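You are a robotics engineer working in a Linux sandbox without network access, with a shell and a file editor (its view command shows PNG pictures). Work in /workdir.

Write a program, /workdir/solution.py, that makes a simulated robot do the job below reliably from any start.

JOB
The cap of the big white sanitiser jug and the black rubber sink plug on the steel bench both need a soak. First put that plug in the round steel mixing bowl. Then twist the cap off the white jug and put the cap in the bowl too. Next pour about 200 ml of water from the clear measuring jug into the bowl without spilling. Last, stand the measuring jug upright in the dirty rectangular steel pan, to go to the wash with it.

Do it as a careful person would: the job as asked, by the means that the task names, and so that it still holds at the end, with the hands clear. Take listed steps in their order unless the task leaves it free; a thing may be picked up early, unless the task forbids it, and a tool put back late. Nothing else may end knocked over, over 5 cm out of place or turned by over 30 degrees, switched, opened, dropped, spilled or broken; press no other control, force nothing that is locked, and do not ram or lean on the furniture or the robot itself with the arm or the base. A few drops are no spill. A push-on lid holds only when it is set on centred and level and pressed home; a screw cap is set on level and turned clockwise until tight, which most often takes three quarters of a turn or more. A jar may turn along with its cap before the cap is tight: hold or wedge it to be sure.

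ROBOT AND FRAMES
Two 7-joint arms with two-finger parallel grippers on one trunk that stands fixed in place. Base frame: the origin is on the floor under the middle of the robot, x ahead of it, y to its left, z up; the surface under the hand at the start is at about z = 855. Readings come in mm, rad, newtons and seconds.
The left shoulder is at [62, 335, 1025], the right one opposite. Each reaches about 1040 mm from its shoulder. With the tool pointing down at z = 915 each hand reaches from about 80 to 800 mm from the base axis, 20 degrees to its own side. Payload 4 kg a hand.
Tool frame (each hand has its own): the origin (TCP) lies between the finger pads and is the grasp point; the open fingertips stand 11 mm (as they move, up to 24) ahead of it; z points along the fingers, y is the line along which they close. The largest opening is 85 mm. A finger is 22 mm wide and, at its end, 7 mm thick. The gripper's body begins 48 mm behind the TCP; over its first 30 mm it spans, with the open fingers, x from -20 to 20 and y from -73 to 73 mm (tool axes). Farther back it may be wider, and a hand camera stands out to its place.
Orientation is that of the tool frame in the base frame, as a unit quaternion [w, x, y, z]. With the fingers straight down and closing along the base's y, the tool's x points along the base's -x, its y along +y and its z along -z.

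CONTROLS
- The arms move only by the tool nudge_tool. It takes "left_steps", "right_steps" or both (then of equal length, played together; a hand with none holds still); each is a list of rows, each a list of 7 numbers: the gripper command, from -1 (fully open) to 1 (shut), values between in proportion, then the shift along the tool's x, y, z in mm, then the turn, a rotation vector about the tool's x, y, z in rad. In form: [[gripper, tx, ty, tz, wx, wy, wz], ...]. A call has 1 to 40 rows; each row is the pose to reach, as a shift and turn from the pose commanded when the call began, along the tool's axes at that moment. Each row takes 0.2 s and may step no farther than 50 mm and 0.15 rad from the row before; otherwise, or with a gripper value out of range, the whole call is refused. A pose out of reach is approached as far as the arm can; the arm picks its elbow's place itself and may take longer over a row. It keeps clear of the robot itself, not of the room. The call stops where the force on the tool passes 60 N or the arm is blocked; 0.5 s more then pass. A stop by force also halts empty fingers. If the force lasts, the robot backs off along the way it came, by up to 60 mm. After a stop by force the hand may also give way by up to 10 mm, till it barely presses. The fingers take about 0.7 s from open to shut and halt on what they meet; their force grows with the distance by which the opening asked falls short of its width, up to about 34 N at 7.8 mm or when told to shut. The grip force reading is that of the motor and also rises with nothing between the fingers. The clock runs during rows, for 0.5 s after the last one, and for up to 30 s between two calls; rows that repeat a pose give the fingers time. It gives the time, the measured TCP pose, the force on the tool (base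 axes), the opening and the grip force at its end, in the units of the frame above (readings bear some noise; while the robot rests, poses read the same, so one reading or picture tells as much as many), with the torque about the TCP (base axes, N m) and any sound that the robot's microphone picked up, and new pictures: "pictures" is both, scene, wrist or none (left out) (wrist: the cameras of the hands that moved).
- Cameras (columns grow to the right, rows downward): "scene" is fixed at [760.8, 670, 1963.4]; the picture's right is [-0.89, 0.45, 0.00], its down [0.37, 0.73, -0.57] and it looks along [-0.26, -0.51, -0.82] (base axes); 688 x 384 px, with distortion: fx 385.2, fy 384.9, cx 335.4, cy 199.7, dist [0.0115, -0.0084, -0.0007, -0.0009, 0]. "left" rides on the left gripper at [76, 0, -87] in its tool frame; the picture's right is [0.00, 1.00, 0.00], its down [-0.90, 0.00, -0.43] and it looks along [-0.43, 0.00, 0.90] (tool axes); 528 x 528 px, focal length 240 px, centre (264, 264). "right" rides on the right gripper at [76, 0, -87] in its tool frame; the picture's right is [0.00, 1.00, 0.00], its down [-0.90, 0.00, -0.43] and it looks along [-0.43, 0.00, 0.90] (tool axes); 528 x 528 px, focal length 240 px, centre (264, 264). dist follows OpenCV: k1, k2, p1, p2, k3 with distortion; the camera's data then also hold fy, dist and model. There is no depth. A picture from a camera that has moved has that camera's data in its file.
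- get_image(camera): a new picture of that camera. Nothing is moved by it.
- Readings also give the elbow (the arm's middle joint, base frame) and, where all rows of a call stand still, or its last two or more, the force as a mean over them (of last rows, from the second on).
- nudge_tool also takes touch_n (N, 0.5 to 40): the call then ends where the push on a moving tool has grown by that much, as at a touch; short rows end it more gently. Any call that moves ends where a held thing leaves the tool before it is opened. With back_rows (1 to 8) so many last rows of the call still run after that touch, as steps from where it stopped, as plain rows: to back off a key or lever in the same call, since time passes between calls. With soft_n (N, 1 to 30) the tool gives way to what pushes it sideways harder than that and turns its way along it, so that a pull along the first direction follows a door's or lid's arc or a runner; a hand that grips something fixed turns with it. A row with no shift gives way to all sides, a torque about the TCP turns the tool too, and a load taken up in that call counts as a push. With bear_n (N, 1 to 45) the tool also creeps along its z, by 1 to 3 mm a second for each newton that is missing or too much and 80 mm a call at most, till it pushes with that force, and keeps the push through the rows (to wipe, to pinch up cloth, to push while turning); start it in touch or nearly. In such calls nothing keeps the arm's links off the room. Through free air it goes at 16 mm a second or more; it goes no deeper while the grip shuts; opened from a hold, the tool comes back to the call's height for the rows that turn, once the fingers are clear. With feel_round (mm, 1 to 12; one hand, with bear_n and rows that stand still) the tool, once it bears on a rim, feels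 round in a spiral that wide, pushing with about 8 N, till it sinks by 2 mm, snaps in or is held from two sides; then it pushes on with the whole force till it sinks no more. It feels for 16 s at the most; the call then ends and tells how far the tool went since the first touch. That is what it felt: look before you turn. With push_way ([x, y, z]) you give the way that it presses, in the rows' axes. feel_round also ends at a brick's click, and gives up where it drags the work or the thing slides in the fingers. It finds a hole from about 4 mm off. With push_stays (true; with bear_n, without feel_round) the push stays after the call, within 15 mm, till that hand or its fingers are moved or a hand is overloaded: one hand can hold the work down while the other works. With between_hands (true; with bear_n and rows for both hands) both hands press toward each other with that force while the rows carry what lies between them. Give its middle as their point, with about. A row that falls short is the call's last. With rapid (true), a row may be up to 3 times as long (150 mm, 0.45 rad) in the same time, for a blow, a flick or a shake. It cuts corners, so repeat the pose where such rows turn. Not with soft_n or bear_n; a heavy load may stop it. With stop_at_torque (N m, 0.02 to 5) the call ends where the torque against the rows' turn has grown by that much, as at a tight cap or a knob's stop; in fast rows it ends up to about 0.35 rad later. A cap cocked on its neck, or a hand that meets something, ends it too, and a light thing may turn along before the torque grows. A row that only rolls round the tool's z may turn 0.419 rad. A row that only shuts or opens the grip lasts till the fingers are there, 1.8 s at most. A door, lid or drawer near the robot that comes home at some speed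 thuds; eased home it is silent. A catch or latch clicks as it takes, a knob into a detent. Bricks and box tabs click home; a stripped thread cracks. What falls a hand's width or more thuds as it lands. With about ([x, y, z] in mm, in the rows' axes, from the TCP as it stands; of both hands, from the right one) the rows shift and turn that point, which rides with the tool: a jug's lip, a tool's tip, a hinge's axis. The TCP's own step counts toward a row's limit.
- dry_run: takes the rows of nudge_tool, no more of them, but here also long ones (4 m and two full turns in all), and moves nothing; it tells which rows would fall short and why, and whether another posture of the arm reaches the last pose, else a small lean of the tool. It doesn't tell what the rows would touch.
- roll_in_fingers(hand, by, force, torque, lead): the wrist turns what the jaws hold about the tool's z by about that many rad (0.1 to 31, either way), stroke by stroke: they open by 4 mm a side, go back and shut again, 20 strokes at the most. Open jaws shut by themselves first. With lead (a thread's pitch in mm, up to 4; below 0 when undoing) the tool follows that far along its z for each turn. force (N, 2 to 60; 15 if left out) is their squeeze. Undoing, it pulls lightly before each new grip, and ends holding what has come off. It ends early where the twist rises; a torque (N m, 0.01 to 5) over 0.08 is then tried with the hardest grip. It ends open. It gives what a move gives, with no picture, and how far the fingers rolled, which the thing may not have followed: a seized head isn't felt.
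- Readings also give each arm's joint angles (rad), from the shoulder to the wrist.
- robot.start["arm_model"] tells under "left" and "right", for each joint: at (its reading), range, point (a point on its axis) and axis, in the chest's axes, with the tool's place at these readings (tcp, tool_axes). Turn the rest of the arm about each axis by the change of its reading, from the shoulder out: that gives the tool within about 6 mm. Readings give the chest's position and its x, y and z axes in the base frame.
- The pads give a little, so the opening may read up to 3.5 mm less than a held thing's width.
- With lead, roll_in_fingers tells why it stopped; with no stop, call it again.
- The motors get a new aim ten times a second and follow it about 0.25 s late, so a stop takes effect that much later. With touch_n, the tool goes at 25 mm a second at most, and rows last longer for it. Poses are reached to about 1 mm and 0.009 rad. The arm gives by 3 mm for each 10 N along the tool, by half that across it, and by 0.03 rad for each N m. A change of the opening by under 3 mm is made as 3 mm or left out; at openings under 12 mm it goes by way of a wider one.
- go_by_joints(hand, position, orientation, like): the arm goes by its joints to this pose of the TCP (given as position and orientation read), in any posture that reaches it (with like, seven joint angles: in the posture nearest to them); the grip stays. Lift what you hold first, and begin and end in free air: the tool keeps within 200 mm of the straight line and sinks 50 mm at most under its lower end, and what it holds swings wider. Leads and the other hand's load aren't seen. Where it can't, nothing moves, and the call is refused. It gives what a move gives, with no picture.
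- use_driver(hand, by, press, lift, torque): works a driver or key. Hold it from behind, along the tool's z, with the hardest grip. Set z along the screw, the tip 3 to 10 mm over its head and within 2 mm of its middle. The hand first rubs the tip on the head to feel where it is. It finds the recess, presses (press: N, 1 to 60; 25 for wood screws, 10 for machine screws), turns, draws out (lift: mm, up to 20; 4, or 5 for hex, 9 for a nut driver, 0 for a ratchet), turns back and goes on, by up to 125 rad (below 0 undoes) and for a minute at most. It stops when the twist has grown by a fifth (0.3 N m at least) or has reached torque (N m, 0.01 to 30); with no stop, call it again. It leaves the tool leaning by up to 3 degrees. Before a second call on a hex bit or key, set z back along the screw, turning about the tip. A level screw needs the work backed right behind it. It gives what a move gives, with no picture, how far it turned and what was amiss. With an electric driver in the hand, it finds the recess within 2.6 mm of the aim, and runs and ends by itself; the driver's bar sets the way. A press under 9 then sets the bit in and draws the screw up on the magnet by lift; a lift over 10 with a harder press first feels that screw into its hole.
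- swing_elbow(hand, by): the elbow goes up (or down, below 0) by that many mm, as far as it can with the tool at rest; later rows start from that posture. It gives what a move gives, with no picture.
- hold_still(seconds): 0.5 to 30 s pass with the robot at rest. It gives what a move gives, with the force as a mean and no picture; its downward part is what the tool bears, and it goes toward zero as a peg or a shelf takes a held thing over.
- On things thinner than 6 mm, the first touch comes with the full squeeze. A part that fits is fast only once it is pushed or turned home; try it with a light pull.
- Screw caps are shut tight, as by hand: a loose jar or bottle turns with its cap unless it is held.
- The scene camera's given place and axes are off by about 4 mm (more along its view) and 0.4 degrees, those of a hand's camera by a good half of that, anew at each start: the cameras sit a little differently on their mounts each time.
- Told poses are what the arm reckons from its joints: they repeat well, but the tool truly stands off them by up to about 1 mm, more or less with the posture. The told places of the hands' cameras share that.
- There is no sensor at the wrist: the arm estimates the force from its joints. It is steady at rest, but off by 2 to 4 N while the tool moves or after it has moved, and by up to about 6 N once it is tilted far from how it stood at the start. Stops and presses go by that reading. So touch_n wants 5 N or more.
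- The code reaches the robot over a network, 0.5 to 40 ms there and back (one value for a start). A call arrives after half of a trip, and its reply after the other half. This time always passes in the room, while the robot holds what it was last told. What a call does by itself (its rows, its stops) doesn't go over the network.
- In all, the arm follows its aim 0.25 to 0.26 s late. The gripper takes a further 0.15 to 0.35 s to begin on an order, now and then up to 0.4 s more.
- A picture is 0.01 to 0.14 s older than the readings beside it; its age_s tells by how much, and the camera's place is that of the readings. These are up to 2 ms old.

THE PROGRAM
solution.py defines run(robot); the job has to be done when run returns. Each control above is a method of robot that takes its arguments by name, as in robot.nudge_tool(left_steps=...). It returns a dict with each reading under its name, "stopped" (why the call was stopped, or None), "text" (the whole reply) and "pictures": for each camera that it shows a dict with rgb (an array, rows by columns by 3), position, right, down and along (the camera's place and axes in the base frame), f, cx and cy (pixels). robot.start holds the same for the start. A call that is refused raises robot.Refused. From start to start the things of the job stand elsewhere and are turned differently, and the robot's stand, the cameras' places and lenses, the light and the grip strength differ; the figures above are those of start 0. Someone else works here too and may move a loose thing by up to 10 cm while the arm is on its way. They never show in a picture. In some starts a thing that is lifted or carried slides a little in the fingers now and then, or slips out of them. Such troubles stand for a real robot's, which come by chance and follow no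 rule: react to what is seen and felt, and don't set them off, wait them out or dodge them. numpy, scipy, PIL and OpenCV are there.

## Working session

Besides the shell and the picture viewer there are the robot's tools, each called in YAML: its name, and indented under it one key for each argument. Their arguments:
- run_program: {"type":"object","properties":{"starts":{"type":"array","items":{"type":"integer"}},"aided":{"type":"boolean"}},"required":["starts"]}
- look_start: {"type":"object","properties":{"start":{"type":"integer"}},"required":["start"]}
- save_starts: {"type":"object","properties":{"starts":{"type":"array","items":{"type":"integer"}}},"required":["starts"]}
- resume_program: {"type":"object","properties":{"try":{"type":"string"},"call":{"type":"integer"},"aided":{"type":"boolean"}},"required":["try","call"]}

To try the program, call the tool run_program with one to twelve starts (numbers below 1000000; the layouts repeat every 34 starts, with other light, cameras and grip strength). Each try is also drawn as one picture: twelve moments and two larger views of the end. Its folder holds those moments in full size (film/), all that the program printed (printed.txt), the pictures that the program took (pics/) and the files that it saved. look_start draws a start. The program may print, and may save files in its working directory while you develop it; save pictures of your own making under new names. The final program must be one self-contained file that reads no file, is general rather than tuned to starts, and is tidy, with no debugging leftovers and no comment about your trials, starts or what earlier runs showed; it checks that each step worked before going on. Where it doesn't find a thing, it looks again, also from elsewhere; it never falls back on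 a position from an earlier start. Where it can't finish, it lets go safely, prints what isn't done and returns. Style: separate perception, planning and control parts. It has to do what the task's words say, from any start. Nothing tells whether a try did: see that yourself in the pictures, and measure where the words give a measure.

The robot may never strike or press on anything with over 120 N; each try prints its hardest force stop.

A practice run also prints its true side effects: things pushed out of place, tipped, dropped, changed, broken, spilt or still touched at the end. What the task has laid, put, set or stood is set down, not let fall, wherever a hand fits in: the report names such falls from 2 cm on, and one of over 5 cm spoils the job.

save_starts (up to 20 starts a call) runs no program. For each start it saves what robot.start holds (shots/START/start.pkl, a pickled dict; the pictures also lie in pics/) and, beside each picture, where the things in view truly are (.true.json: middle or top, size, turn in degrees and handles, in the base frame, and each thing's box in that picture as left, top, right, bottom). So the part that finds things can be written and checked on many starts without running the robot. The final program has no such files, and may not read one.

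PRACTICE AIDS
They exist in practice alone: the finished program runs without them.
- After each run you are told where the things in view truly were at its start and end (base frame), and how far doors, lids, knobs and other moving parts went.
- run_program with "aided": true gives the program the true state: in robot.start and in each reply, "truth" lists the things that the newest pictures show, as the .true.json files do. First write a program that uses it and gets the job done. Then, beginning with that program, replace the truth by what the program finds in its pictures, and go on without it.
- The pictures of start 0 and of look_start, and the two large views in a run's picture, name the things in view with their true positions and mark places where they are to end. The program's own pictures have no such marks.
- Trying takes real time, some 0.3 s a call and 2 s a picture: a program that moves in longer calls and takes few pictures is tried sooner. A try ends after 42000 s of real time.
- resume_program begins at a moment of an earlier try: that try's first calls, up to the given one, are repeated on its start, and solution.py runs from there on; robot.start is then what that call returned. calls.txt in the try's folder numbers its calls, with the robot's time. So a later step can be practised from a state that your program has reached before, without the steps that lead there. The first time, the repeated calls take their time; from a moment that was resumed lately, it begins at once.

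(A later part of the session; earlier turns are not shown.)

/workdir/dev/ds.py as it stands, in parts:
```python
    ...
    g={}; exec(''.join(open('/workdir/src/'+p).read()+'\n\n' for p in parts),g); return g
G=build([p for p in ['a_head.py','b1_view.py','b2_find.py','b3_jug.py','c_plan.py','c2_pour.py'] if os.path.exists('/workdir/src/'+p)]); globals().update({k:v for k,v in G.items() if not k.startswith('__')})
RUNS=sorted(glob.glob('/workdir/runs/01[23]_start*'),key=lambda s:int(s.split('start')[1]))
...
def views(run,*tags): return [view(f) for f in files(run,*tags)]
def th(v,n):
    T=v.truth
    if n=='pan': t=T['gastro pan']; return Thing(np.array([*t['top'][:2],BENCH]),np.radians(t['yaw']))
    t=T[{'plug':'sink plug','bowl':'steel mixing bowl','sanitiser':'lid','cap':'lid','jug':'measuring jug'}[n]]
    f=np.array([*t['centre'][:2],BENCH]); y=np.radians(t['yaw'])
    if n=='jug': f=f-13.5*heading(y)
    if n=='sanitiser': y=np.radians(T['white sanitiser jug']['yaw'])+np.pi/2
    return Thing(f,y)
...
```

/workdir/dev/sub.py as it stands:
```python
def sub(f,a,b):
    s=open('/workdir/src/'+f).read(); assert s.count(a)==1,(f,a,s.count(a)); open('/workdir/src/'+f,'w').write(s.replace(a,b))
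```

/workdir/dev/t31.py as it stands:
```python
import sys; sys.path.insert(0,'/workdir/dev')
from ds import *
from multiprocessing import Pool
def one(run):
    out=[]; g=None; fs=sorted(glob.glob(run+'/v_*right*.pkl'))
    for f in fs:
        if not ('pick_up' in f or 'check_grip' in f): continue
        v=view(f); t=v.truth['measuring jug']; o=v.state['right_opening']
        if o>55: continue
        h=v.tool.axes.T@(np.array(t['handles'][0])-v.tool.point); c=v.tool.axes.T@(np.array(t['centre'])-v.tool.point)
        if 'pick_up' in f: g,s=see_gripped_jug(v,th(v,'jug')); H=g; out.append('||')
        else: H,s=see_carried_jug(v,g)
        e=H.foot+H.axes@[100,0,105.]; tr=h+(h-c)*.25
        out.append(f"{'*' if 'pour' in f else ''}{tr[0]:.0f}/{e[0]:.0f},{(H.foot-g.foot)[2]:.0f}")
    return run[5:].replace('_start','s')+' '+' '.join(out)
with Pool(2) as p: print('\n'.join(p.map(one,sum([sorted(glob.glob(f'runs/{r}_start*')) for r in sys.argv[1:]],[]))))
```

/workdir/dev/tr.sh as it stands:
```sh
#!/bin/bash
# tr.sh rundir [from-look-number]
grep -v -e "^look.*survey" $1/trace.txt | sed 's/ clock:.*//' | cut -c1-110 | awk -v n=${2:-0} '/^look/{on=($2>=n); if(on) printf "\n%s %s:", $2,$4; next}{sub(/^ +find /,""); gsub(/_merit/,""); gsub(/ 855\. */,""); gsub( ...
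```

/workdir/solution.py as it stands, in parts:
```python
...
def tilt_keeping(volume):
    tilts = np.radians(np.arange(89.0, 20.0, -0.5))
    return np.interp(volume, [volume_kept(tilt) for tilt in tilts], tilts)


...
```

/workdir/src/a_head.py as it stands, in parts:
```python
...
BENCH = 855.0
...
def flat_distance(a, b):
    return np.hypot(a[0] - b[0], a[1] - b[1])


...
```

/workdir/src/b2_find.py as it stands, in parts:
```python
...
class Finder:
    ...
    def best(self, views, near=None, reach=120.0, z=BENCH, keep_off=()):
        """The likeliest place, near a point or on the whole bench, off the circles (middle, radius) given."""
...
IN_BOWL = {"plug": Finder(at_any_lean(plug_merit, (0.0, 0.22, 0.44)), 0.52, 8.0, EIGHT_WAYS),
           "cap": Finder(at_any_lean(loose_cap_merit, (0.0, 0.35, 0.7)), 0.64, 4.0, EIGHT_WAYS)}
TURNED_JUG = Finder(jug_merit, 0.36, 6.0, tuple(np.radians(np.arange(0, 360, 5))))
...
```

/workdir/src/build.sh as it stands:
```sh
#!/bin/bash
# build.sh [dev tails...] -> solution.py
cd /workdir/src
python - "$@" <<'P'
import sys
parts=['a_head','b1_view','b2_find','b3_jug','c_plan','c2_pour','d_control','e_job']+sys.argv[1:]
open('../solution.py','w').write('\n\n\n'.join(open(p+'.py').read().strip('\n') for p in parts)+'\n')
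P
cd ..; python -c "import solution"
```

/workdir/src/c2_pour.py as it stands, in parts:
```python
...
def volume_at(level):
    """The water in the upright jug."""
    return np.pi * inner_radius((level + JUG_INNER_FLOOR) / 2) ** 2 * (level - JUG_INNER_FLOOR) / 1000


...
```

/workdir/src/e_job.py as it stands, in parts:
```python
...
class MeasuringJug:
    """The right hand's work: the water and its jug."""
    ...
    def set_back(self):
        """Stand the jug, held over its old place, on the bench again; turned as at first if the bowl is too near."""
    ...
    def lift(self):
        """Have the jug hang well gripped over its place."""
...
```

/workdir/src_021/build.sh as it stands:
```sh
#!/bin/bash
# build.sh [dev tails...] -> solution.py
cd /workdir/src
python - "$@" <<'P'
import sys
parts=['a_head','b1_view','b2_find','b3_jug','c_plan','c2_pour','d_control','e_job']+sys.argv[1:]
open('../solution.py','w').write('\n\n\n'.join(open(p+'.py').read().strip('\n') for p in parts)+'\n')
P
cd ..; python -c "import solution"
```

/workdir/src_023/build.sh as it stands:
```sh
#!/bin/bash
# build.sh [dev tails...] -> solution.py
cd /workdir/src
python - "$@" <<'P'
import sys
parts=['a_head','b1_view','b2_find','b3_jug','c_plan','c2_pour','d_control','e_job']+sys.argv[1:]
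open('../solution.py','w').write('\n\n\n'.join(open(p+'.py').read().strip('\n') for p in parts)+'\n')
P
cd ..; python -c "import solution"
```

```bash
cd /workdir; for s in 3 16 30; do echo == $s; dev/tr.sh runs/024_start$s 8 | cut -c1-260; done
```

```text
== 3

8 pick_up: plug [450.94 589.62] 0.0 0.92; sanitiser [436.19 398.88] 0.0 0.56;
9 pick_up-stays: plug [450.56 591.31] 0.0 0.9;
10 pick_up: plug [450.75 591.69] 0.0 0.78;
11 set_in_bowl-stays: bowl [504.25 67.88] 0.0 0.87;
12 lies_in_bowl: bowl [504.44 58.88] 0.0 0.8; <lambda> [541.25 41.19 861. ] -5.86 0.7;
13 centre_on_neck: sanitiser [437.69 399.81] 0.0 0.63;
14 centre_on_neck: sanitiser [436.38 401.5 ] 0.0 0.56;
15 centre_on_neck: sanitiser [438.81 402.25] 0.0 0.73;
16 reach_round_neck: sanitiser [439.52 402.58] 0.0 0.69;  short left [ 438.1 401. 1168.5] [-0.29 0.18 -0.12 1.28 0.02 1.69 -2.62]; left_position: [438.1, 401.0, 1168.5]; left_orientation: [0.003, 0.174, 0.985, 0.0]; left_wrist_force: [0.2, 0.6, -1.3]; left_mom
17 set_in_bowl-stays: bowl [503.5 67.88] 0.0 0.84;
18 lies_in_bowl: bowl [500.5 64.69] 0.0 0.82; <lambda> [476.12 82.5 861. ] 0.82 0.8;
19 centre_on_neck: sanitiser [437.27 399.77] 0.0 0.59;
20 centre_on_neck: sanitiser [436.33 401.65] 0.0 0.56;
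21 centre_on_neck: sanitiser [438.96 402.02] 0.0 0.69;
22 inspect:
23 inspect:
24 inspect:
25 inspect:
26 inspect: round_jug [ 397.94 -163.44 ] 0.0 0.5; jug [ 397.94 -163.81 ] 270.92 0.57;  level 37.81 0.69;
27 pick_up: jug [ 397.56 -162.5 ] 269.59 0.44;
28 grip:  held [-1.27 -0.11 -0.08] sag 0.07 tilt -0.41 true 0 0.67;
29 grip:  held [ 0.41 0.38 -0.77] sag 0.07 tilt -0.19 true 0 0.71;  stop 218.6 stopped in row 6 (right hand): the held thing left the tool; the commanded pose is now the measur;  short right [ 399.5 -239.7 1086.7] [-0.05 0.11 -0.36 1.62 0.05 1.42 -0.27]; left_
30 inspect:
31 inspect:
32 inspect:
33 inspect:
34 inspect: round_jug [ 383.88 -237.12 ] 0.0 0.42; jug [ 384.62 -238.62 ] 231.23 0.48;
35 inspect:
36 inspect:
37 inspect:
38 inspect:
39 inspect: round_jug [ 386.31 -237.69 ] 0.0 0.47; jug [ 386.5 -238.06 ] 230.51 0.53;
40 pick_up: jug [ 385.38 -238.06 ] 230.62 0.54;
41 grip:  held [-4.4 0.12 2.76] sag -0.0 tilt -0.18 true 0 0.61;
42 grip:  held [-2.23 0.79 3.53] sag -0.12 tilt -0.21 true 0 0.63;
43 carry-check_grip:  held [2.38 6.8 6. ] sag -3.82 tilt 4.53 true 5 0.56;
44 carry-check_grip:  held [ 4.26 4.81 11.51] sag -3.08 tilt -0.77 true 1 0.52;  stop 289.8 stopped in row 2 (right hand): the force on the tool changed by as much as was asked; the command;
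45 inspect:
46 inspect:
47 inspect:
48 inspect:
49 inspect: round_jug [ 386.88 -238.25 ] 0.0 0.49; jug [ 388. -237.5 ] 44.69 0.5;
50 pick_up: jug [ 386.31 -238.62 ] 42.95 0.56;
51 grip:  held [-1.37 2.86 -0.86] sag -0.02 tilt -0.13 true 0 0.73;
52 grip:  held [-3.09 0.05 2.99] sag 0.03 tilt -0.13 true 0 0.72;
53 carry-check_grip:  held [-0.57 -3.13 -0.72] sag -1.72 tilt 2.45 true 3 0.71;
54 carry-check_grip:  held [ 1.49 -5.48 4.3 ] sag -2.84 tilt 1.47 true 2 0.52; pan [ 501.38 -505.88 ] 172.36 0.48;  stop 345.0 stopped in row 40 (right hand): the force on the tool changed by as much as was asked; the comman;
55 stands_in_pan: pan [ 502.5 -505.69 ] 172.95 0.66; jug [ 521.71 -513.27 859. ] 157.84 0.7;
== 16

8 pick_up: plug [470.81 577.12] 0.0 0.93; sanitiser [467.88 230.88] 0.0 0.36;
9 pick_up-stays: plug [471. 577.12] 0.0 0.93;
10 pick_up: plug [471.19 576.94] 0.0 0.8;
11 set_in_bowl-stays: bowl [405.56 -26.38] 0.0 0.85;
12 lies_in_bowl: bowl [405.56 -25.06] 0.0 0.8; <lambda> [425.94 -48.12 861. ] -18.05 0.71;
13 centre_on_neck: sanitiser [470.69 224.69] 0.0 0.62;
14 centre_on_neck: sanitiser [471.81 223.94] 0.0 0.52;
15 centre_on_neck: sanitiser [471.06 223. ] 0.0 0.75;
16 reach_round_neck: sanitiser [471.17 222.86] 0.0 0.63;  short left [ 471. 222.9 1168.8] [ 0.26 0.28 0.02 1.14 -0.01 1.73 -2.53]; left_position: [471.0, 222.9, 1168.8]; left_orientation: [-0.001, 0.415, 0.91, -0.003]; left_wrist_force: [-1.1, -1.0, -0.9]; lef
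17 set_in_bowl-stays: bowl [405.56 -25.06] 0.0 0.81;  stop 161.1 stopped in row 3 (left hand): the force on the tool changed by as much as was asked; the commande;
18 lies_in_bowl: bowl [405.38 -24.69] 0.0 0.77; <lambda> [384.94 -0.88 861. ] 33.63 0.78;
19 centre_on_neck: sanitiser [470.24 224.54] 0.0 0.51;
20 centre_on_neck: sanitiser [471.55 223.42] 0.0 0.6;
21 centre_on_neck: sanitiser [470.99 221.92] 0.0 0.72;
22 inspect:
23 inspect:
24 inspect:
25 inspect:
26 inspect: round_jug [ 427.38 -284.38 ] 0.0 0.46; jug [ 427.56 -284.19 ] 175.48 0.55;  level 41.56 0.62;
27 pick_up: jug [ 425.88 -286.25 ] 174.66 0.54;
28 grip:  held [-2.95 -0.84 -0.19] sag -0.09 tilt -0.01 true 0 0.65;
29 grip:  held [-0.3 -1.28 1.13] sag -0.17 tilt -0.31 true 0 0.62;
30 carry-check_grip:  held [-3.19 -1.25 0.7 ] sag -0.78 tilt 1.35 true 2 0.59;  stop 235.6 stopped in row 3 (right hand): the force on the tool changed by as much as was asked; the command;
31 inspect:
32 inspect:
33 inspect:
34 inspect:
35 inspect: round_jug [ 427.94 -281.56 ] 0.0 0.45; jug [ 427.75 -281.56 ] 173.53 0.55;
36 pick_up: jug [ 427.19 -282.5 ] 174.46 0.55;
37 grip:  held [-3.73 0.86 0.43] sag -0.08 tilt 0.17 true 0 0.63;
38 grip:  held [-1.6 -1.8 -0.78] sag -0.19 tilt -0.46 true 0 0.62;
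39 carry-check_grip:  held [-1.03 -0.71 0.81] sag -1.0 tilt 1.99 true 2 0.61;
40 carry-check_grip:  held [ 1.86 -0.01 0.72] sag -0.45 tilt -0.84 true 1 0.58;  stop 293.2 stopped in row 3 (right hand): the force on the tool changed by as much as was asked; the command;
41 inspect:
42 inspect:
43 inspect:
44 inspect:
45 inspect: round_jug [ 428.12 -281.38 ] 0.0 0.48; jug [ 428.5 -281.56 ] 24.49 0.51;
46 pick_up: jug [ 429.06 -281.56 ] 22.8 0.61;
47 grip:  held [-0.69 0.08 -0.82] sag 0.1 tilt -0.03 true 0 0.75;
48 grip:  held [-0.05 -0.91 -0.53] sag -0.04 tilt -0.31 true 0 0.77;
49 carry-check_grip:  held [-0.58 -1.93 1.62] sag -1.14 tilt 1.56 true 2 0.65;
50 carry-check_grip:  held [-2.36 -3.23 1.78] sag -1.97 tilt 1.24 true 1 0.6; pan [ 443.56 -513.12 ] -1.18 0.64;  stop 348.3 stopped in row 2 (right hand): the force on the tool changed by as much as was asked; the command;
51 stands_in_pan: pan [ 444.69 -512. ] -1.38 0.83; jug [ 463.11 -522.37 859. ] 155.62 0.66;
== 30

8 pick_up: plug [433.38 538. ] 0.0 0.93; sanitiser [429.62 314.88] 0.0 0.4;
9 pick_up-stays: plug [431.88 538.19] 0.0 0.92;
10 pick_up: plug [374.88 558.06] 0.0 0.87;
11 pick_up: plug [375.62 558.06] 0.0 0.94; sanitiser [428.12 313.38] 0.0 0.48;
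12 pick_up-stays: plug [374.5 558.44] 0.0 0.93;
13 pick_up: plug [373.94 558.44] 0.0 0.82;
14 set_in_bowl-stays: bowl [472.69 39.81] 0.0 0.86;  stop 106.0 stopped in row 35 (left hand): the force on the tool changed by as much as was asked; the command;
15 lies_in_bowl: bowl [472.12 31. ] 0.0 0.83; <lambda> [498.44 18.81 861. ] 18.87 0.75;
16 centre_on_neck: sanitiser [428.88 314.69] 0.0 0.61;
17 centre_on_neck: sanitiser [428.5 316. ] 0.0 0.49;
18 centre_on_neck: sanitiser [429.81 316.19] 0.0 0.7;
19 reach_round_neck: sanitiser [430.42 316.07] 0.0 0.62;  short left [ 429.5 315.9 1167.5] [-0.21 0.15 -0.3 1.32 0.05 1.68 -2.6 ]; left_position: [429.5, 315.9, 1167.5]; left_orientation: [0.001, 0.31, 0.951, 0.002]; left_wrist_force: [0.5, 0.2, -0.9]; left_mo
20 set_in_bowl-stays: bowl [471. 40.56] 0.0 0.84;
21 lies_in_bowl: bowl [468.56 37.94] 0.0 0.82; <lambda> [439.5 63.81 861. ] 130.9 0.73;
22 centre_on_neck: sanitiser [428.35 315.13] 0.0 0.53;
23 centre_on_neck: sanitiser [428.35 316.26] 0.0 0.59;
24 centre_on_neck: sanitiser [430.23 316.63] 0.0 0.67;
25 inspect:
26 inspect:
27 inspect:
28 inspect:
29 inspect: round_jug [ 377.12 -276.88 ] 0.0 0.49; jug [ 377.5 -276.69 ] 350.51 0.49;  level 39.88 0.63;
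30 pick_up: jug [ 378.81 -277.06 ] 352.16 0.48;
31 grip:  held [-0.01 0.15 -1.3 ] sag 0.06 tilt 0.03 true 0 0.69;
32 grip:  held [ 0.44 1.22 -1.12] sag 0.08 tilt -0.32 true 0 0.7;
33 carry-check_grip:  held [-0.88 1.98 1.12] sag -1.16 tilt 1.4 true 2 0.65;
34 carry-check_grip:  held [-1.34 6.29 6.43] sag -3.24 tilt 2.29 true 4 0.52;  stop 253.8 stopped in row 40 (right hand): the force on the tool changed by as much as was asked; the comman;
35 inspect:
36 inspect:
37 inspect:
38 inspect:
39 inspect: round_jug [ 378.06 -277.81 ] 0.0 0.49; jug [ 379.38 -277.25 ] 37.77 0.49;
40 pick_up: jug [ 377.88 -278.38 ] 35.59 0.63;
41 grip:  held [-1.43 1.84 -0.6 ] sag -0.02 tilt -0.03 true 0 0.73;
42 grip:  held [-0.33 -0.09 -1.91] sag -0.0 tilt -0.21 true 0 0.73;
43 carry-check_grip:  held [-0.51 -2.11 0.9 ] sag -1.21 tilt 1.67 true 2 0.72;
44 carry-check_grip:  held [ 1.44 -1.61 2.4 ] sag -1.1 tilt -0.12 true 0 0.59; pan [ 659.31 -407.25 ] 87.84 0.53;  stop 311.7 stopped in row 40 (right hand): the force on the tool changed by as much as was asked; the comman;
45 stands_in_pan: pan [ 657.81 -408. ] 87.64 0.68; jug [ 674.73 -409.28 859. ] 173.46 0.63;
```

```bash
cd /workdir; python dev/t31.py 024 2>&1 | tail -3; cat > src/z_cal2.py <<'E'
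_dump = MeasuringJug.stand_in_pan
def _regrip_dump(self):
    self.set_back(); self.lift(); print('level', round(self.level, 1), 'V0', round(volume_at(self.level)), 'regrips', self.regrips)
    _dump(self)
MeasuringJug.stand_in_pan = _regrip_dump
E
src/build.sh z_log z_cal z_cal2; cat dev/t27.py
```

```text
    raise self._value
AttributeError: 'NoneType' object has no attribute 'axes'
import sys; sys.path.insert(0,'/workdir/dev')
from ds import *
for run in sorted(glob.glob('runs/023_start*')):
    out=[]; S=views(run,'left_search')[:2]; e=camera_shift(S[1:]); 
    for v in views(run,'lies_in_bowl'):
        v.eye=v.eye+v.tool.axes@e
        b=th(v,'bowl'); c=th(v,'cap'); there=flat_distance(b.foot,c.foot)<100
        r=IN_BOWL['cap'].best([v],b.foot,60,z=BENCH+6)
        out.append(f"{'CAP' if there else 'no'} {r.score:.2f}"+(f"({flat_distance(r.foot,c.foot):.0f},t{v.truth['lid']['tilt']})" if there else f" p{IN_BOWL['plug'].best([v],b.foot,60,z=BENCH+6).score:.2f}"))
    print(run[5:],e.round(1),(e-camera_shift(S[:1])).round(1),*out,sep=' | ')
```

```bash
cd /workdir; sed -i "s/if not ('pick_up' in f or 'check_grip' in f): continue/if not (f.endswith('right_grip.pkl') or 'check_grip' in f): continue/; s/if 'pick_up' in f: g,s/if f.endswith('right_grip.pkl'): g,s/" dev/t31.py; grep -n "def view\b" -A12 dev/ds.py | head -30; python dev/t31.py 024 2>&1 | tail -12
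cat > dev/t35.py <<'E'
import sys; sys.path.insert(0,'/workdir/dev')
from ds import *
for run in sorted(sum([glob.glob(f'runs/{r}_start*') for r in sys.argv[1:]],[])):
    out=[]
    for v in views(run,'lies_in_bowl'):
        b=th(v,'bowl'); c=th(v,'cap'); there=flat_distance(b.foot,c.foot)<100
        r=IN_BOWL['cap'].best([v],b.foot,60,z=BENCH+6)
        out.append(f"{'CAP' if there else 'no'} {r.score:.2f}"+(f"({flat_distance(r.foot,c.foot):.0f},t{v.truth['lid']['tilt']})" if there else f" p{IN_BOWL['plug'].best([v],b.foot,60,z=BENCH+6).score:.2f}"))
    print(run[5:],*out,sep=' | ')
E
python dev/t35.py 024
```

```text
8:def view(f):
9-    d=pickle.load(open(f,'rb')); s=d['state']; c=d['cam']
10-    v=View(d['pic'],Pose(np.array(s[c+'_position']),Rotation.from_quat(np.roll(s[c+'_orientation'],-1)).as_matrix()),s[c+'_opening'],d.get('shift',np.zeros(3))); v.truth=d['truth']; v.name=f; v.state=s; return v
11-def views(run,*tags): return [view(f) for f in files(run,*tags)]
12-def th(v,n):
13-    T=v.truth
14-    if n=='pan': t=T['gastro pan']; return Thing(np.array([*t['top'][:2],BENCH]),np.radians(t['yaw']))
15-    t=T[{'plug':'sink plug','bowl':'steel mixing bowl','sanitiser':'lid','cap':'lid','jug':'measuring jug'}[n]]
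16-    f=np.array([*t['centre'][:2],BENCH]); y=np.radians(t['yaw'])
17-    if n=='jug': f=f-13.5*heading(y)
18-    if n=='sanitiser': y=np.radians(T['white sanitiser jug']['yaw'])+np.pi/2
19-    return Thing(f,y)
20-def draw(v,outs,s=2,box=None,im=None):
024s12 || 2/1,0 5/4,7 5/0,8 || -2/-0,0 -2/1,0 -2/1,0
024s16 || 0/-0,0 1/-0,1 || 0/1,0 0/1,1 1/3,1 || -2/0,0 -2/-1,2 -3/-1,2
024s21 || -0/-0,0 -1/-0,2 -2/1,1 || -2/-1,0 -2/-0,2 -3/-3,3
024s27 || -2/1,0 -1/-0,2 -1/-0,2 || -3/0,0 -2/-2,2 -9/-6,10
024s3 || -0/2,0 || 0/1,0 6/5,6 11/4,12 || 0/-3,0 0/1,-1 0/-1,4
024s30 || -3/1,0 -2/2,1 -8/-5,6 || 0/1,0 -0/3,1 1/3,2
024s32 || -2/1,0 -1/3,1 -2/2,2 || -2/1,0 -2/-1,3 -2/-1,4
024s5 || -1/-2,0 -2/-2,1 -3/-0,2 || -1/1,0 0/3,2 0/3,2
024_start12 | no 0.63 p0.71 | CAP 0.79(3,t0)
024_start16 | no 0.40 p0.70 | CAP 0.78(2,t3)
024_start21 | no 0.52 p0.67 | CAP 0.75(1,t0)
024_start27 | no 0.58 p0.77 | CAP 0.74(3,t13)
024_start3 | no 0.56 p0.70 | CAP 0.79(2,t0)
024_start30 | no 0.50 p0.74 | CAP 0.73(8,t14)
024_start32 | no 0.49 p0.67 | CAP 0.75(8,t11)
024_start5 | no 0.50 p0.73 | CAP 0.79(2,t11)
```

```bash
cd /workdir; python - <<'P'
import sys; sys.path.insert(0,'dev')
from sub import sub
sub('b2_find.py','(0.0, 0.35, 0.7)), 0.64,','(0.0, 0.35, 0.7)), 0.68,')
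P
src/build.sh z_log z_cal z_cal2
```

```text
(no output)
```

run_program:
  starts: [1,13,15,19,20,12]
  aided: true

```text
start 1: the program ran to its end; ended at 336 s after 199 calls; force stops 0; side effects: measuring jug tipped; spilled 86 ml or g; measuring jug is still touched; something was spilt; picture: runs/025_start1/film.png
truly, at the start (base frame, mm): sink plug middle [395.0, 519.0, 871.0], turned -123.0 degrees; steel mixing bowl middle [580.0, 83.0, 917.0], turned -90.0 degrees; white sanitiser jug middle [418.0, 331.0, 1001.0], turned -7.0 degrees; lid middle [418.0, 329.0, 1143.0], turned -7.0 degrees; measuring jug middle [500.0, -178.0, 927.0], turned -32.0 degrees; gastro pan top [583.0, -490.0, 859.0], turned -170.0 degrees
truly, at the end (base frame, mm): sink plug middle [593.0, 76.0, 883.0], turned 171.0 degrees; steel mixing bowl middle [580.0, 83.0, 917.0], turned -90.0 degrees; white sanitiser jug middle [418.0, 331.0, 1001.0], turned -7.0 degrees; lid middle [547.0, 94.0, 874.0], turned 125.0 degrees; measuring jug middle [690.0, -192.0, 1104.0], turned -178.0 degrees; gastro pan top [583.0, -490.0, 859.0], turned -170.0 degrees; scouring pad middle [750.0, -77.0, 860.0], turned -90.0 degrees; sanitiser pump middle [931.0, 40.0, 1074.0], slid to -0.0 (shut 0.0, open 20.0); steam pan middle [583.0, -490.0, 905.0], turned -170.0 degrees; box of nitrile gloves middle [940.0, -170.0, 1443.0], turned -90.0 degrees; steel scourer middle [790.0, 63.0, 872.0], turned -90.0 degrees; worn grey pad middle [915.0, -317.0, 858.0], turned -90.0 degrees
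truly, parts that move: sanitiser pump slides from 0 (shut) to 20 (open) mm: -0 at the start, -0 to -0 on the way, -0 at the end; dish soap pump slides from 0 (shut) to 20 (open) mm: -0 at the start, -0 to -0 on the way, -0 at the end; utensil drawer slides from 0 (shut) to 400 (open) mm: 0 at the start, 0 to 0 on the way, 0 at the end; towel drawer slides from 0 (shut) to 400 (open) mm: 0 at the start, 0 to 0 on the way, 0 at the end; cutlery drawer slides from 0 (shut) to 400 (open) mm: 0 at the start, 0 to 0 on the way, 0 at the end
level 42.6 V0 287 regrips 0
dump at [ 620. -210.  855.] 138.5892728536785
Done.

start 13: the program ran to its end; ended at 342 s after 198 calls; force stops 0; side effects: measuring jug tipped; spilled 130 ml or g; measuring jug is still touched; something was spilt; picture: runs/025_start13/film.png
truly, at the start (base frame, mm): sink plug middle [392.0, 657.0, 871.0], turned 90.0 degrees; steel mixing bowl middle [472.0, 104.0, 917.0], turned -8.0 degrees; white sanitiser jug middle [452.0, 364.0, 1001.0], turned 57.0 degrees; lid middle [454.0, 363.0, 1143.0], turned 57.0 degrees; measuring jug middle [562.0, -195.0, 927.0], turned -128.0 degrees; gastro pan top [642.0, -512.0, 859.0], turned 161.0 degrees
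truly, at the end (base frame, mm): sink plug middle [501.0, 91.0, 891.0], turned 18.0 degrees; steel mixing bowl middle [473.0, 104.0, 917.0], turned -8.0 degrees; white sanitiser jug middle [452.0, 361.0, 1001.0], turned 60.0 degrees; lid middle [446.0, 123.0, 871.0], turned -165.0 degrees; measuring jug middle [701.0, -148.0, 1102.0], turned -178.0 degrees; gastro pan top [642.0, -512.0, 859.0], turned 161.0 degrees; scouring pad middle [750.0, -105.0, 860.0], turned -90.0 degrees; sanitiser pump middle [931.0, 40.0, 1074.0], slid to -0.0 (shut 0.0, open 20.0); box of nitrile gloves middle [940.0, -170.0, 1443.0], turned -90.0 degrees; sanitiser bottle middle [950.0, 40.0, 947.0], turned -90.0 degrees; steam pan middle [642.0, -512.0, 905.0], turned 161.0 degrees
truly, parts that move: utensil drawer slides from 0 (shut) to 400 (open) mm: 0 at the start, 0 to 0 on the way, 0 at the end; towel drawer slides from 0 (shut) to 400 (open) mm: 0 at the start, 0 to 0 on the way, 0 at the end; cutlery drawer slides from 0 (shut) to 400 (open) mm: 0 at the start, 0 to 0 on the way, 0 at the end; dish soap pump slides from 0 (shut) to 20 (open) mm: -0 at the start, -0 to -0 on the way, -0 at the end; sanitiser pump slides from 0 (shut) to 20 (open) mm: -0 at the start, -0 to -0 on the way, -0 at the end
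level 48.9 V0 338 regrips 0
dump at [ 630. -170.  855.] 161.4803462499832
Done.

start 15: the program ran to its end; ended at 345 s after 202 calls; force stops 0; side effects: measuring jug tipped; spilled 109 ml or g; measuring jug is still touched; something was spilt; picture: runs/025_start15/film.png
truly, at the start (base frame, mm): sink plug middle [455.0, 660.0, 871.0], turned -167.0 degrees; steel mixing bowl middle [580.0, 96.0, 917.0], turned -90.0 degrees; white sanitiser jug middle [596.0, 335.0, 1001.0], turned 98.0 degrees; lid middle [598.0, 335.0, 1143.0], turned 98.0 degrees; measuring jug middle [366.0, 26.0, 927.0], turned 97.0 degrees; gastro pan top [677.0, -479.0, 859.0], turned -106.0 degrees; steam pan middle [677.0, -479.0, 905.0], turned -106.0 degrees
truly, at the end (base frame, mm): sink plug middle [614.0, 83.0, 893.0], turned 127.0 degrees; steel mixing bowl middle [580.0, 96.0, 917.0], turned -90.0 degrees; white sanitiser jug middle [596.0, 335.0, 1001.0], turned 99.0 degrees; lid middle [546.0, 93.0, 868.0], turned -127.0 degrees; measuring jug middle [698.0, -150.0, 1104.0], turned -171.0 degrees; gastro pan top [677.0, -479.0, 859.0], turned -106.0 degrees; scouring pad middle [750.0, -64.0, 860.0], turned -90.0 degrees; sanitiser pump middle [931.0, 40.0, 1074.0], slid to -0.0 (shut 0.0, open 20.0); steel scourer middle [790.0, 76.0, 872.0], turned -90.0 degrees; box of nitrile gloves middle [940.0, -170.0, 1443.0], turned -90.0 degrees; steam pan middle [677.0, -479.0, 905.0], turned -106.0 degrees; worn grey pad middle [915.0, -304.0, 858.0], turned -90.0 degrees; sanitiser bottle middle [950.0, 40.0, 947.0], turned -90.0 degrees
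truly, parts that move: sanitiser pump slides from 0 (shut) to 20 (open) mm: -0 at the start, -0 to -0 on the way, -0 at the end; dish soap pump slides from 0 (shut) to 20 (open) mm: -0 at the start, -0 to -0 on the way, -0 at the end; utensil drawer slides from 0 (shut) to 400 (open) mm: 0 at the start, 0 to 0 on the way, 0 at the end; towel drawer slides from 0 (shut) to 400 (open) mm: 0 at the start, 0 to 0 on the way, 0 at the end
level 48.0 V0 331 regrips 0
dump at [ 630. -170.  855.] 119.59303058948666
Done.

start 19: the program ran to its end; ended at 332 s after 198 calls; force stops 0; side effects: measuring jug tipped; spilled 71 ml or g; measuring jug is still touched; something was spilt; picture: runs/025_start19/film.png
truly, at the start (base frame, mm): sink plug middle [355.0, 665.0, 871.0], turned 3.0 degrees; steel mixing bowl middle [519.0, 107.0, 917.0], turned -17.0 degrees; white sanitiser jug middle [475.0, 405.0, 1001.0], turned -116.0 degrees; lid middle [473.0, 406.0, 1143.0], turned -116.0 degrees; measuring jug middle [521.0, -188.0, 927.0], turned 150.0 degrees; gastro pan top [594.0, -521.0, 859.0], turned 7.0 degrees; steam pan middle [594.0, -521.0, 905.0], turned 7.0 degrees
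truly, at the end (base frame, mm): sink plug middle [554.0, 93.0, 895.0], turned -74.0 degrees; steel mixing bowl middle [519.0, 107.0, 917.0], turned -17.0 degrees; white sanitiser jug middle [475.0, 405.0, 1001.0], turned -116.0 degrees; lid middle [493.0, 124.0, 867.0], turned 19.0 degrees; measuring jug middle [699.0, -160.0, 1105.0], turned -177.0 degrees; scouring pad middle [750.0, -79.0, 860.0], turned -90.0 degrees; sanitiser pump middle [931.0, 40.0, 1074.0], slid to -0.0 (shut 0.0, open 20.0); steel scourer middle [790.0, 61.0, 872.0], turned -90.0 degrees; box of nitrile gloves middle [940.0, -170.0, 1443.0], turned -90.0 degrees; sanitiser bottle middle [950.0, 40.0, 947.0], turned -90.0 degrees; steam pan middle [594.0, -521.0, 905.0], turned 7.0 degrees
truly, parts that move: dish soap pump slides from 0 (shut) to 20 (open) mm: -0 at the start, -0 to -0 on the way, -0 at the end; utensil drawer slides from 0 (shut) to 400 (open) mm: 0 at the start, 0 to 0 on the way, 0 at the end; towel drawer slides from 0 (shut) to 400 (open) mm: 0 at the start, 0 to 0 on the way, 0 at the end; cutlery drawer slides from 0 (shut) to 400 (open) mm: 0 at the start, 0 to 0 on the way, 0 at the end; sanitiser pump slides from 0 (shut) to 20 (open) mm: -0 at the start, -0 to -0 on the way, -0 at the end
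level 39.8 V0 264 regrips 0
dump at [ 630. -180.  855.] 157.05244360695127
Done.

start 20: the program ran to its end; ended at 384 s after 243 calls; force stops 0; side effects: measuring jug tipped; spilled 97 ml or g; measuring jug is still touched; something was spilt; picture: runs/025_start20/film.png
truly, at the start (base frame, mm): sink plug middle [364.0, 674.0, 871.0], turned 167.0 degrees; steel mixing bowl middle [530.0, 103.0, 917.0], turned -90.0 degrees; white sanitiser jug middle [376.0, 362.0, 1001.0], turned -38.0 degrees; lid middle [375.0, 360.0, 1143.0], turned -38.0 degrees; measuring jug middle [461.0, -138.0, 927.0], turned 159.0 degrees; gastro pan top [579.0, -447.0, 859.0], turned 59.0 degrees; steam pan middle [579.0, -447.0, 905.0], turned 59.0 degrees
truly, at the end (base frame, mm): sink plug middle [565.0, 84.0, 895.0], turned 87.0 degrees; steel mixing bowl middle [530.0, 103.0, 917.0], turned -90.0 degrees; white sanitiser jug middle [376.0, 362.0, 1001.0], turned -38.0 degrees; lid middle [500.0, 122.0, 867.0], turned 93.0 degrees; measuring jug middle [697.0, -127.0, 1104.0], turned -170.0 degrees; sanitiser pump middle [881.0, 40.0, 1074.0], slid to -0.0 (shut 0.0, open 20.0); scouring pad middle [700.0, -57.0, 860.0], turned -90.0 degrees; box of nitrile gloves middle [890.0, -170.0, 1443.0], turned -90.0 degrees; steel scourer middle [740.0, 83.0, 872.0], turned -90.0 degrees; sanitiser bottle middle [900.0, 40.0, 947.0], turned -90.0 degrees; worn grey pad middle [865.0, -297.0, 858.0], turned -90.0 degrees; steam pan middle [579.0, -447.0, 905.0], turned 59.0 degrees; funnel middle [890.0, 40.0, 1472.0], turned -90.0 degrees; dish soap pump middle [881.0, 200.0, 1074.0], slid to -0.0 (shut 0.0, open 20.0)
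truly, parts that move: sanitiser pump slides from 0 (shut) to 20 (open) mm: -0 at the start, -0 to -0 on the way, -0 at the end; dish soap pump slides from 0 (shut) to 20 (open) mm: -0 at the start, -0 to -0 on the way, -0 at the end; utensil drawer slides from 0 (shut) to 400 (open) mm: 0 at the start, 0 to 0 on the way, 0 at the end; cutlery drawer slides from 0 (shut) to 400 (open) mm: 0 at the start, 0 to 0 on the way, 0 at the end
level 43.2 V0 292 regrips 0
dump at [ 630. -150.  855.] 119.21158488133807
Done.

start 12: the program ran to its end; ended at 348 s after 205 calls; force stops 0; side effects: measuring jug tipped; spilled 77 ml or g; measuring jug is still touched; something was spilt; picture: runs/025_start12/film.png
truly, at the start (base frame, mm): sink plug middle [338.0, 674.0, 871.0], turned -160.0 degrees; steel mixing bowl middle [410.0, 159.0, 917.0], turned -88.0 degrees; white sanitiser jug middle [360.0, 476.0, 1001.0], turned 96.0 degrees; lid middle [362.0, 476.0, 1143.0], turned 96.0 degrees; measuring jug middle [519.0, -83.0, 927.0], turned -18.0 degrees; gastro pan top [609.0, -397.0, 859.0], turned 158.0 degrees; steam pan middle [609.0, -397.0, 905.0], turned 158.0 degrees
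truly, at the end (base frame, mm): sink plug middle [445.0, 144.0, 895.0], turned 133.0 degrees; steel mixing bowl middle [410.0, 159.0, 917.0], turned -88.0 degrees; white sanitiser jug middle [360.0, 476.0, 1001.0], turned 96.0 degrees; lid middle [381.0, 176.0, 867.0], turned -156.0 degrees; measuring jug middle [697.0, -41.0, 1104.0], turned -171.0 degrees; sanitiser pump middle [881.0, 40.0, 1074.0], slid to -0.0 (shut 0.0, open 20.0); scouring pad middle [700.0, -1.0, 860.0], turned -90.0 degrees; sanitiser bottle middle [900.0, 40.0, 947.0], turned -90.0 degrees; dish soap pump middle [881.0, 200.0, 1074.0], slid to -0.0 (shut 0.0, open 20.0); steel scourer middle [740.0, 139.0, 872.0], turned -90.0 degrees; box of nitrile gloves middle [890.0, -170.0, 1443.0], turned -90.0 degrees; funnel middle [890.0, 40.0, 1472.0], turned -90.0 degrees; dish soap bottle middle [900.0, 200.0, 947.0], turned -90.0 degrees; steam pan middle [609.0, -397.0, 905.0], turned 158.0 degrees
truly, parts that move: utensil drawer slides from 0 (shut) to 400 (open) mm: 0 at the start, 0 to 0 on the way, 0 at the end; dish soap pump slides from 0 (shut) to 20 (open) mm: -0 at the start, -0 to -0 on the way, -0 at the end; sanitiser pump slides from 0 (shut) to 20 (open) mm: -0 at the start, -0 to -0 on the way, -0 at the end
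level 39.8 V0 265 regrips 0
dump at [630. -70. 855.] 169.96059938100188
Done.
```

```bash
cd /workdir; for s in 15 13 20; do echo == $s; dev/tr.sh runs/025_start$s 26 | cut -c1-230 | grep -v "inspect:$"; done
```

```text
== 15

26 inspect: round_jug [366.62 10. ] 0.0 0.44; jug [366.62 11.31] 96.92 0.49;  level 48.0 0.64;
27 pick_up: jug [366.25 10.94] 98.18 0.57;
28 grip:  held [ 2.02 1.04 -0.38] sag 0.09 tilt 0.03 true 0 0.67;
29 grip:  held [-0.16 0.68 0.32] sag 0.06 tilt 0.28 true 0 0.67;
30 carry-check_grip:  held [-0.92 -5.4 2.6 ] sag -3.02 tilt 3.08 true 2 0.56;
31 carry-check_grip:  held [-1.49 -2.98 1.13] sag -1.9 tilt -1.09 true 2 0.63;
32 carry-check_grip:  held [-1.13 -4.6 2.94] sag -2.16 tilt 50.73 true 50 0.37;
33 bring_over_bowl: bowl [577. 98.] 0.0 0.6;
34 pour_once-check_grip:  held [-0.21 -4.97 1.25] sag -3.01 tilt 56.69 true 56 0.34;
35 pour_once-check_grip:  held [-0.87 -3.95 0.6 ] sag -1.87 tilt 67.7 true 68 0.35;
36 pour_once-check_grip:  held [-0.47 0.35 -1.97] sag 0.42 tilt 68.21 true 70 0.35;
37 carry-check_grip:  held [-1.18 -3.29 0.8 ] sag -1.57 tilt 1.86 true 2 0.64;  heldlevel 18.81 0.57 ml 102.11;
38 carry-check_grip:  held [-0.08 -4.51 1.71] sag -2.25 tilt 0.34 true 0 0.57;  stop 291.0 stopped in row 3 (right hand): the force on the tool changed by as much as was asked; the command;
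43 inspect: round_jug [364.38 10.56] 0.0 0.37; jug [364.19 12.06] 100.89 0.48;
44 pick_up: jug [364.19 12.62] 99.18 0.56;
45 grip:  held [ 2.58 1.33 -0.91] sag 0.16 tilt 0.08 true 0 0.66;
46 grip:  held [ 0. -0.68 0.21] sag 0.24 tilt -0.26 true 1 0.66;
47 carry-check_grip:  held [-0.42 0.27 -1.45] sag 0.11 tilt -0.13 true 0 0.58;
48 carry-check_grip:  held [-0.87 1.5 -1.61] sag 0.26 tilt -0.39 true 0 0.61;
== 13

26 inspect: round_jug [ 571. -183.31 ] 0.0 0.42; jug [ 570.81 -184.06 ] 232.05 0.53;  level 48.88 0.65;
27 pick_up: jug [ 571. -182.38 ] 231.44 0.63;
28 grip:  held [-1.74 -1.06 -1.26] sag 0.08 tilt 0.02 true 0 0.6;
29 grip:  held [ 0.08 0.74 -1.07] sag -0.03 tilt -0.44 true 0 0.62;
30 carry-check_grip:  held [-0.01 1.51 2.07] sag -1.08 tilt 1.4 true 2 0.64;
31 carry-check_grip:  held [-1.55 3.66 2.98] sag -2.21 tilt 4.28 true 4 0.55;
32 carry-check_grip:  held [-2.49 6.74 12.94] sag -4.09 tilt 41.88 true 42 0.45;
33 bring_over_bowl: bowl [473.69 103.69] 0.0 0.66;
34 pour_once-check_grip:  held [-2.42 7.81 11.24] sag -4.02 tilt 56.15 true 56 0.5;
35 pour_once-check_grip:  held [-1.64 7.88 13.58] sag -4.43 tilt 68.26 true 68 0.48;
36 pour_once-check_grip:  held [-1.46 8.18 14.64] sag -4.68 tilt 70.61 true 70 0.51;
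37 carry-check_grip:  held [-1.66 4.95 10.11] sag -2.93 tilt 5.96 true 8 0.55;  heldlevel 20.06 0.58 ml 111.55;  stop 288.7 stopped in row 40 (right hand): the force on the tool changed by as much as was asked; the comman;
42 inspect: round_jug [ 573.81 -182.19 ] 0.0 0.37; jug [ 574. -182. ] 32.88 0.47;
43 pick_up: jug [ 575.12 -180.5 ] 31.64 0.53;
44 grip:  held [-0.49 -0.76 -0.53] sag 0.03 tilt -0.14 true 0 0.66;
45 grip:  held [-0.42 -1.27 -0.64] sag 0.04 tilt -0.13 true 0 0.68;
46 carry-check_grip:  held [-0.17 -6.93 7.47] sag -3.94 tilt 7.0 true 8 0.63;
47 carry-check_grip:  held [-0.05 -7.4 8.76] sag -4.04 tilt 8.26 true 9 0.6;
== 20

26 inspect: round_jug [ 472.94 -142.44 ] 0.0 0.39; jug [ 473.69 -142.44 ] 159.31 0.49;  level 43.19 0.63;
27 pick_up: jug [ 473.88 -142.06 ] 159.28 0.53;
28 grip:  held [-0.55 -0.33 -0.75] sag -0.0 tilt 0.06 true 0 0.62;
29 grip:  held [-0.63 -2.12 1.97] sag -0.05 tilt 0.15 true 0 0.62;  stop 224.0 stopped in row 6 (right hand): the held thing left the tool; the commanded pose is now the measur;  short right [ 402.1 -115. 1076.3] [ 0.24 0.25 -0.42
34 inspect: round_jug [ 398.31 -127.81 ] 0.0 0.48; jug [ 397.56 -127.44 ] 167.23 0.47;
39 inspect: round_jug [ 396.62 -126.88 ] 0.0 0.44; jug [ 397.56 -127.25 ] 168.9 0.47;
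40 pick_up: jug [ 396.81 -126.5 ] 168.56 0.49;
41 grip:  held [-0.63 -0.44 0.14] sag -0.02 tilt -0.05 true 0 0.58;
42 grip:  held [-0.6 -2.13 0.3 ] sag 0.01 tilt -0.01 true 1 0.61;
43 carry-check_grip:  held [ 0.11 -2.64 3.54] sag -1.76 tilt 2.32 true 2 0.63;
44 carry-check_grip:  held [ 1.27 -0.82 1.66] sag -1.06 tilt -0.31 true 0 0.69;
45 carry-check_grip:  held [-0.08 -2.02 1.74] sag -1.52 tilt 44.76 true 45 0.47;
46 bring_over_bowl: bowl [529. 102.19] 0.0 0.65;
47 pour_once-check_grip:  held [-1.000e-02 -3.940e+00 1.114e+01] sag -2.76 tilt 59.45 true 59 0.47;
48 pour_once-check_grip:  held [ 0.47 -4.47 9.51] sag -2.84 tilt 71.37 true 71 0.45;
49 pour_once-check_grip:  held [ 0.95 -4.24 10.71] sag -2.67 tilt 73.28 true 73 0.46;
50 carry-check_grip:  held [ 1.78 -3.55 13.86] sag -2.81 tilt 0.49 true 1 0.62;  heldlevel 19.0 0.58 ml 103.53;  stop 331.8 stopped in row 2 (right hand): the force on the tool changed by as much as was asked; the command;
55 inspect: round_jug [ 394.56 -126.88 ] 0.0 0.35; jug [ 396.25 -126.12 ] 41.34 0.42;
56 pick_up: jug [ 397.94 -127.62 ] 38.39 0.61;
57 grip:  held [ 2.28 0.04 -1.55] sag 0.13 tilt -0.08 true 0 0.69;
58 grip:  held [ 0.04 -0.44 -0.43] sag 0.24 tilt -0.1 true 0 0.7;
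59 carry-check_grip:  held [-0.64 1.07 -1.08] sag 0.49 tilt -0.53 true 0 0.7;
60 carry-check_grip:  held [-0.78 0.35 -0.15] sag 0.27 tilt -0.11 true 0 0.62;
```

```bash
cd /workdir; cp -r src src_025; python - <<'P'
import sys; sys.path.insert(0,'dev')
from ds import *
for V0 in (338,331,292): print(V0, np.degrees(tilt_keeping(V0-200)).round(2), np.degrees(tilt_keeping(V0)).round(2))
P
for s in 1 19 12; do dev/tr.sh runs/025_start$s 26 | cut -c1-230 | grep -e pour_once -e heldlevel; done; src/build.sh; awk 'length>120{print FILENAME": "FNR": "length}' solution.py; python -m pyflakes solution.py 2>&1 | head; python -m pycodestyle --max-line-length=120 solution.py 2>&1 | head -3
```

```text
338 70.47 59.74
331 70.93 60.07
292 73.63 61.94
34 pour_once-check_grip:  held [1.55 3.49 2.53] sag -2.14 tilt 57.82 true 57 0.44;
35 pour_once-check_grip:  held [2.54 1.76 4.45] sag -1.43 tilt 71.09 true 71 0.48;
36 pour_once-check_grip:  held [2.8 1.89 1.96] sag -0.76 tilt 73.42 true 74 0.47;
37 carry-check_grip:  held [2.68 2.17 1.55] sag -1.36 tilt 1.0 true 1 0.58;  heldlevel 18.56 0.49 ml 100.23;  stop 283.9 stopped in row 3 (right hand): the force on the tool changed by as much as was asked; the command;
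34 pour_once-check_grip:  held [-1.77 -1.51 3.09] sag -1.44 tilt 59.92 true 60 0.49;
35 pour_once-check_grip:  held [-0.31 -1.91 1.22] sag -1.61 tilt 73.59 true 73 0.47;
36 pour_once-check_grip:  held [-0.01 -2.25 1.73] sag -1.73 tilt 75.98 true 76 0.46;
37 carry-check_grip:  held [-0.06 -0.61 0.67] sag -0.88 tilt -0.98 true 1 0.67;  heldlevel 14.62 0.67 ml 70.74;  stop 280.9 stopped in row 3 (right hand): the force on the tool changed by as much as was asked; the command;
36 pour_once-check_grip:  held [-0.68 6.46 6.08] sag -3.3 tilt 60.13 true 61 0.47;
37 pour_once-check_grip:  held [-1.36 7.81 7.48] sag -4.6 tilt 74.48 true 74 0.42;
38 pour_once-check_grip:  held [-1.52 8.19 7.44] sag -4.69 tilt 75.68 true 75 0.4;
39 carry-check_grip:  held [ 0.11 7.87 12.3 ] sag -4.0 tilt 2.45 true 3 0.53;  heldlevel 15.19 0.44 ml 74.93;  stop 292.0 stopped in row 40 (right hand): the force on the tool changed by as much as was asked; the comman;
solution.py: 273: 122
solution.py: 527: 121
solution.py: 567: 125
solution.py: 750: 123
solution.py: 1252: 121
solution.py: 1377: 122
python3.13: No module named pyflakes
python3.13: No module named pycodestyle
```

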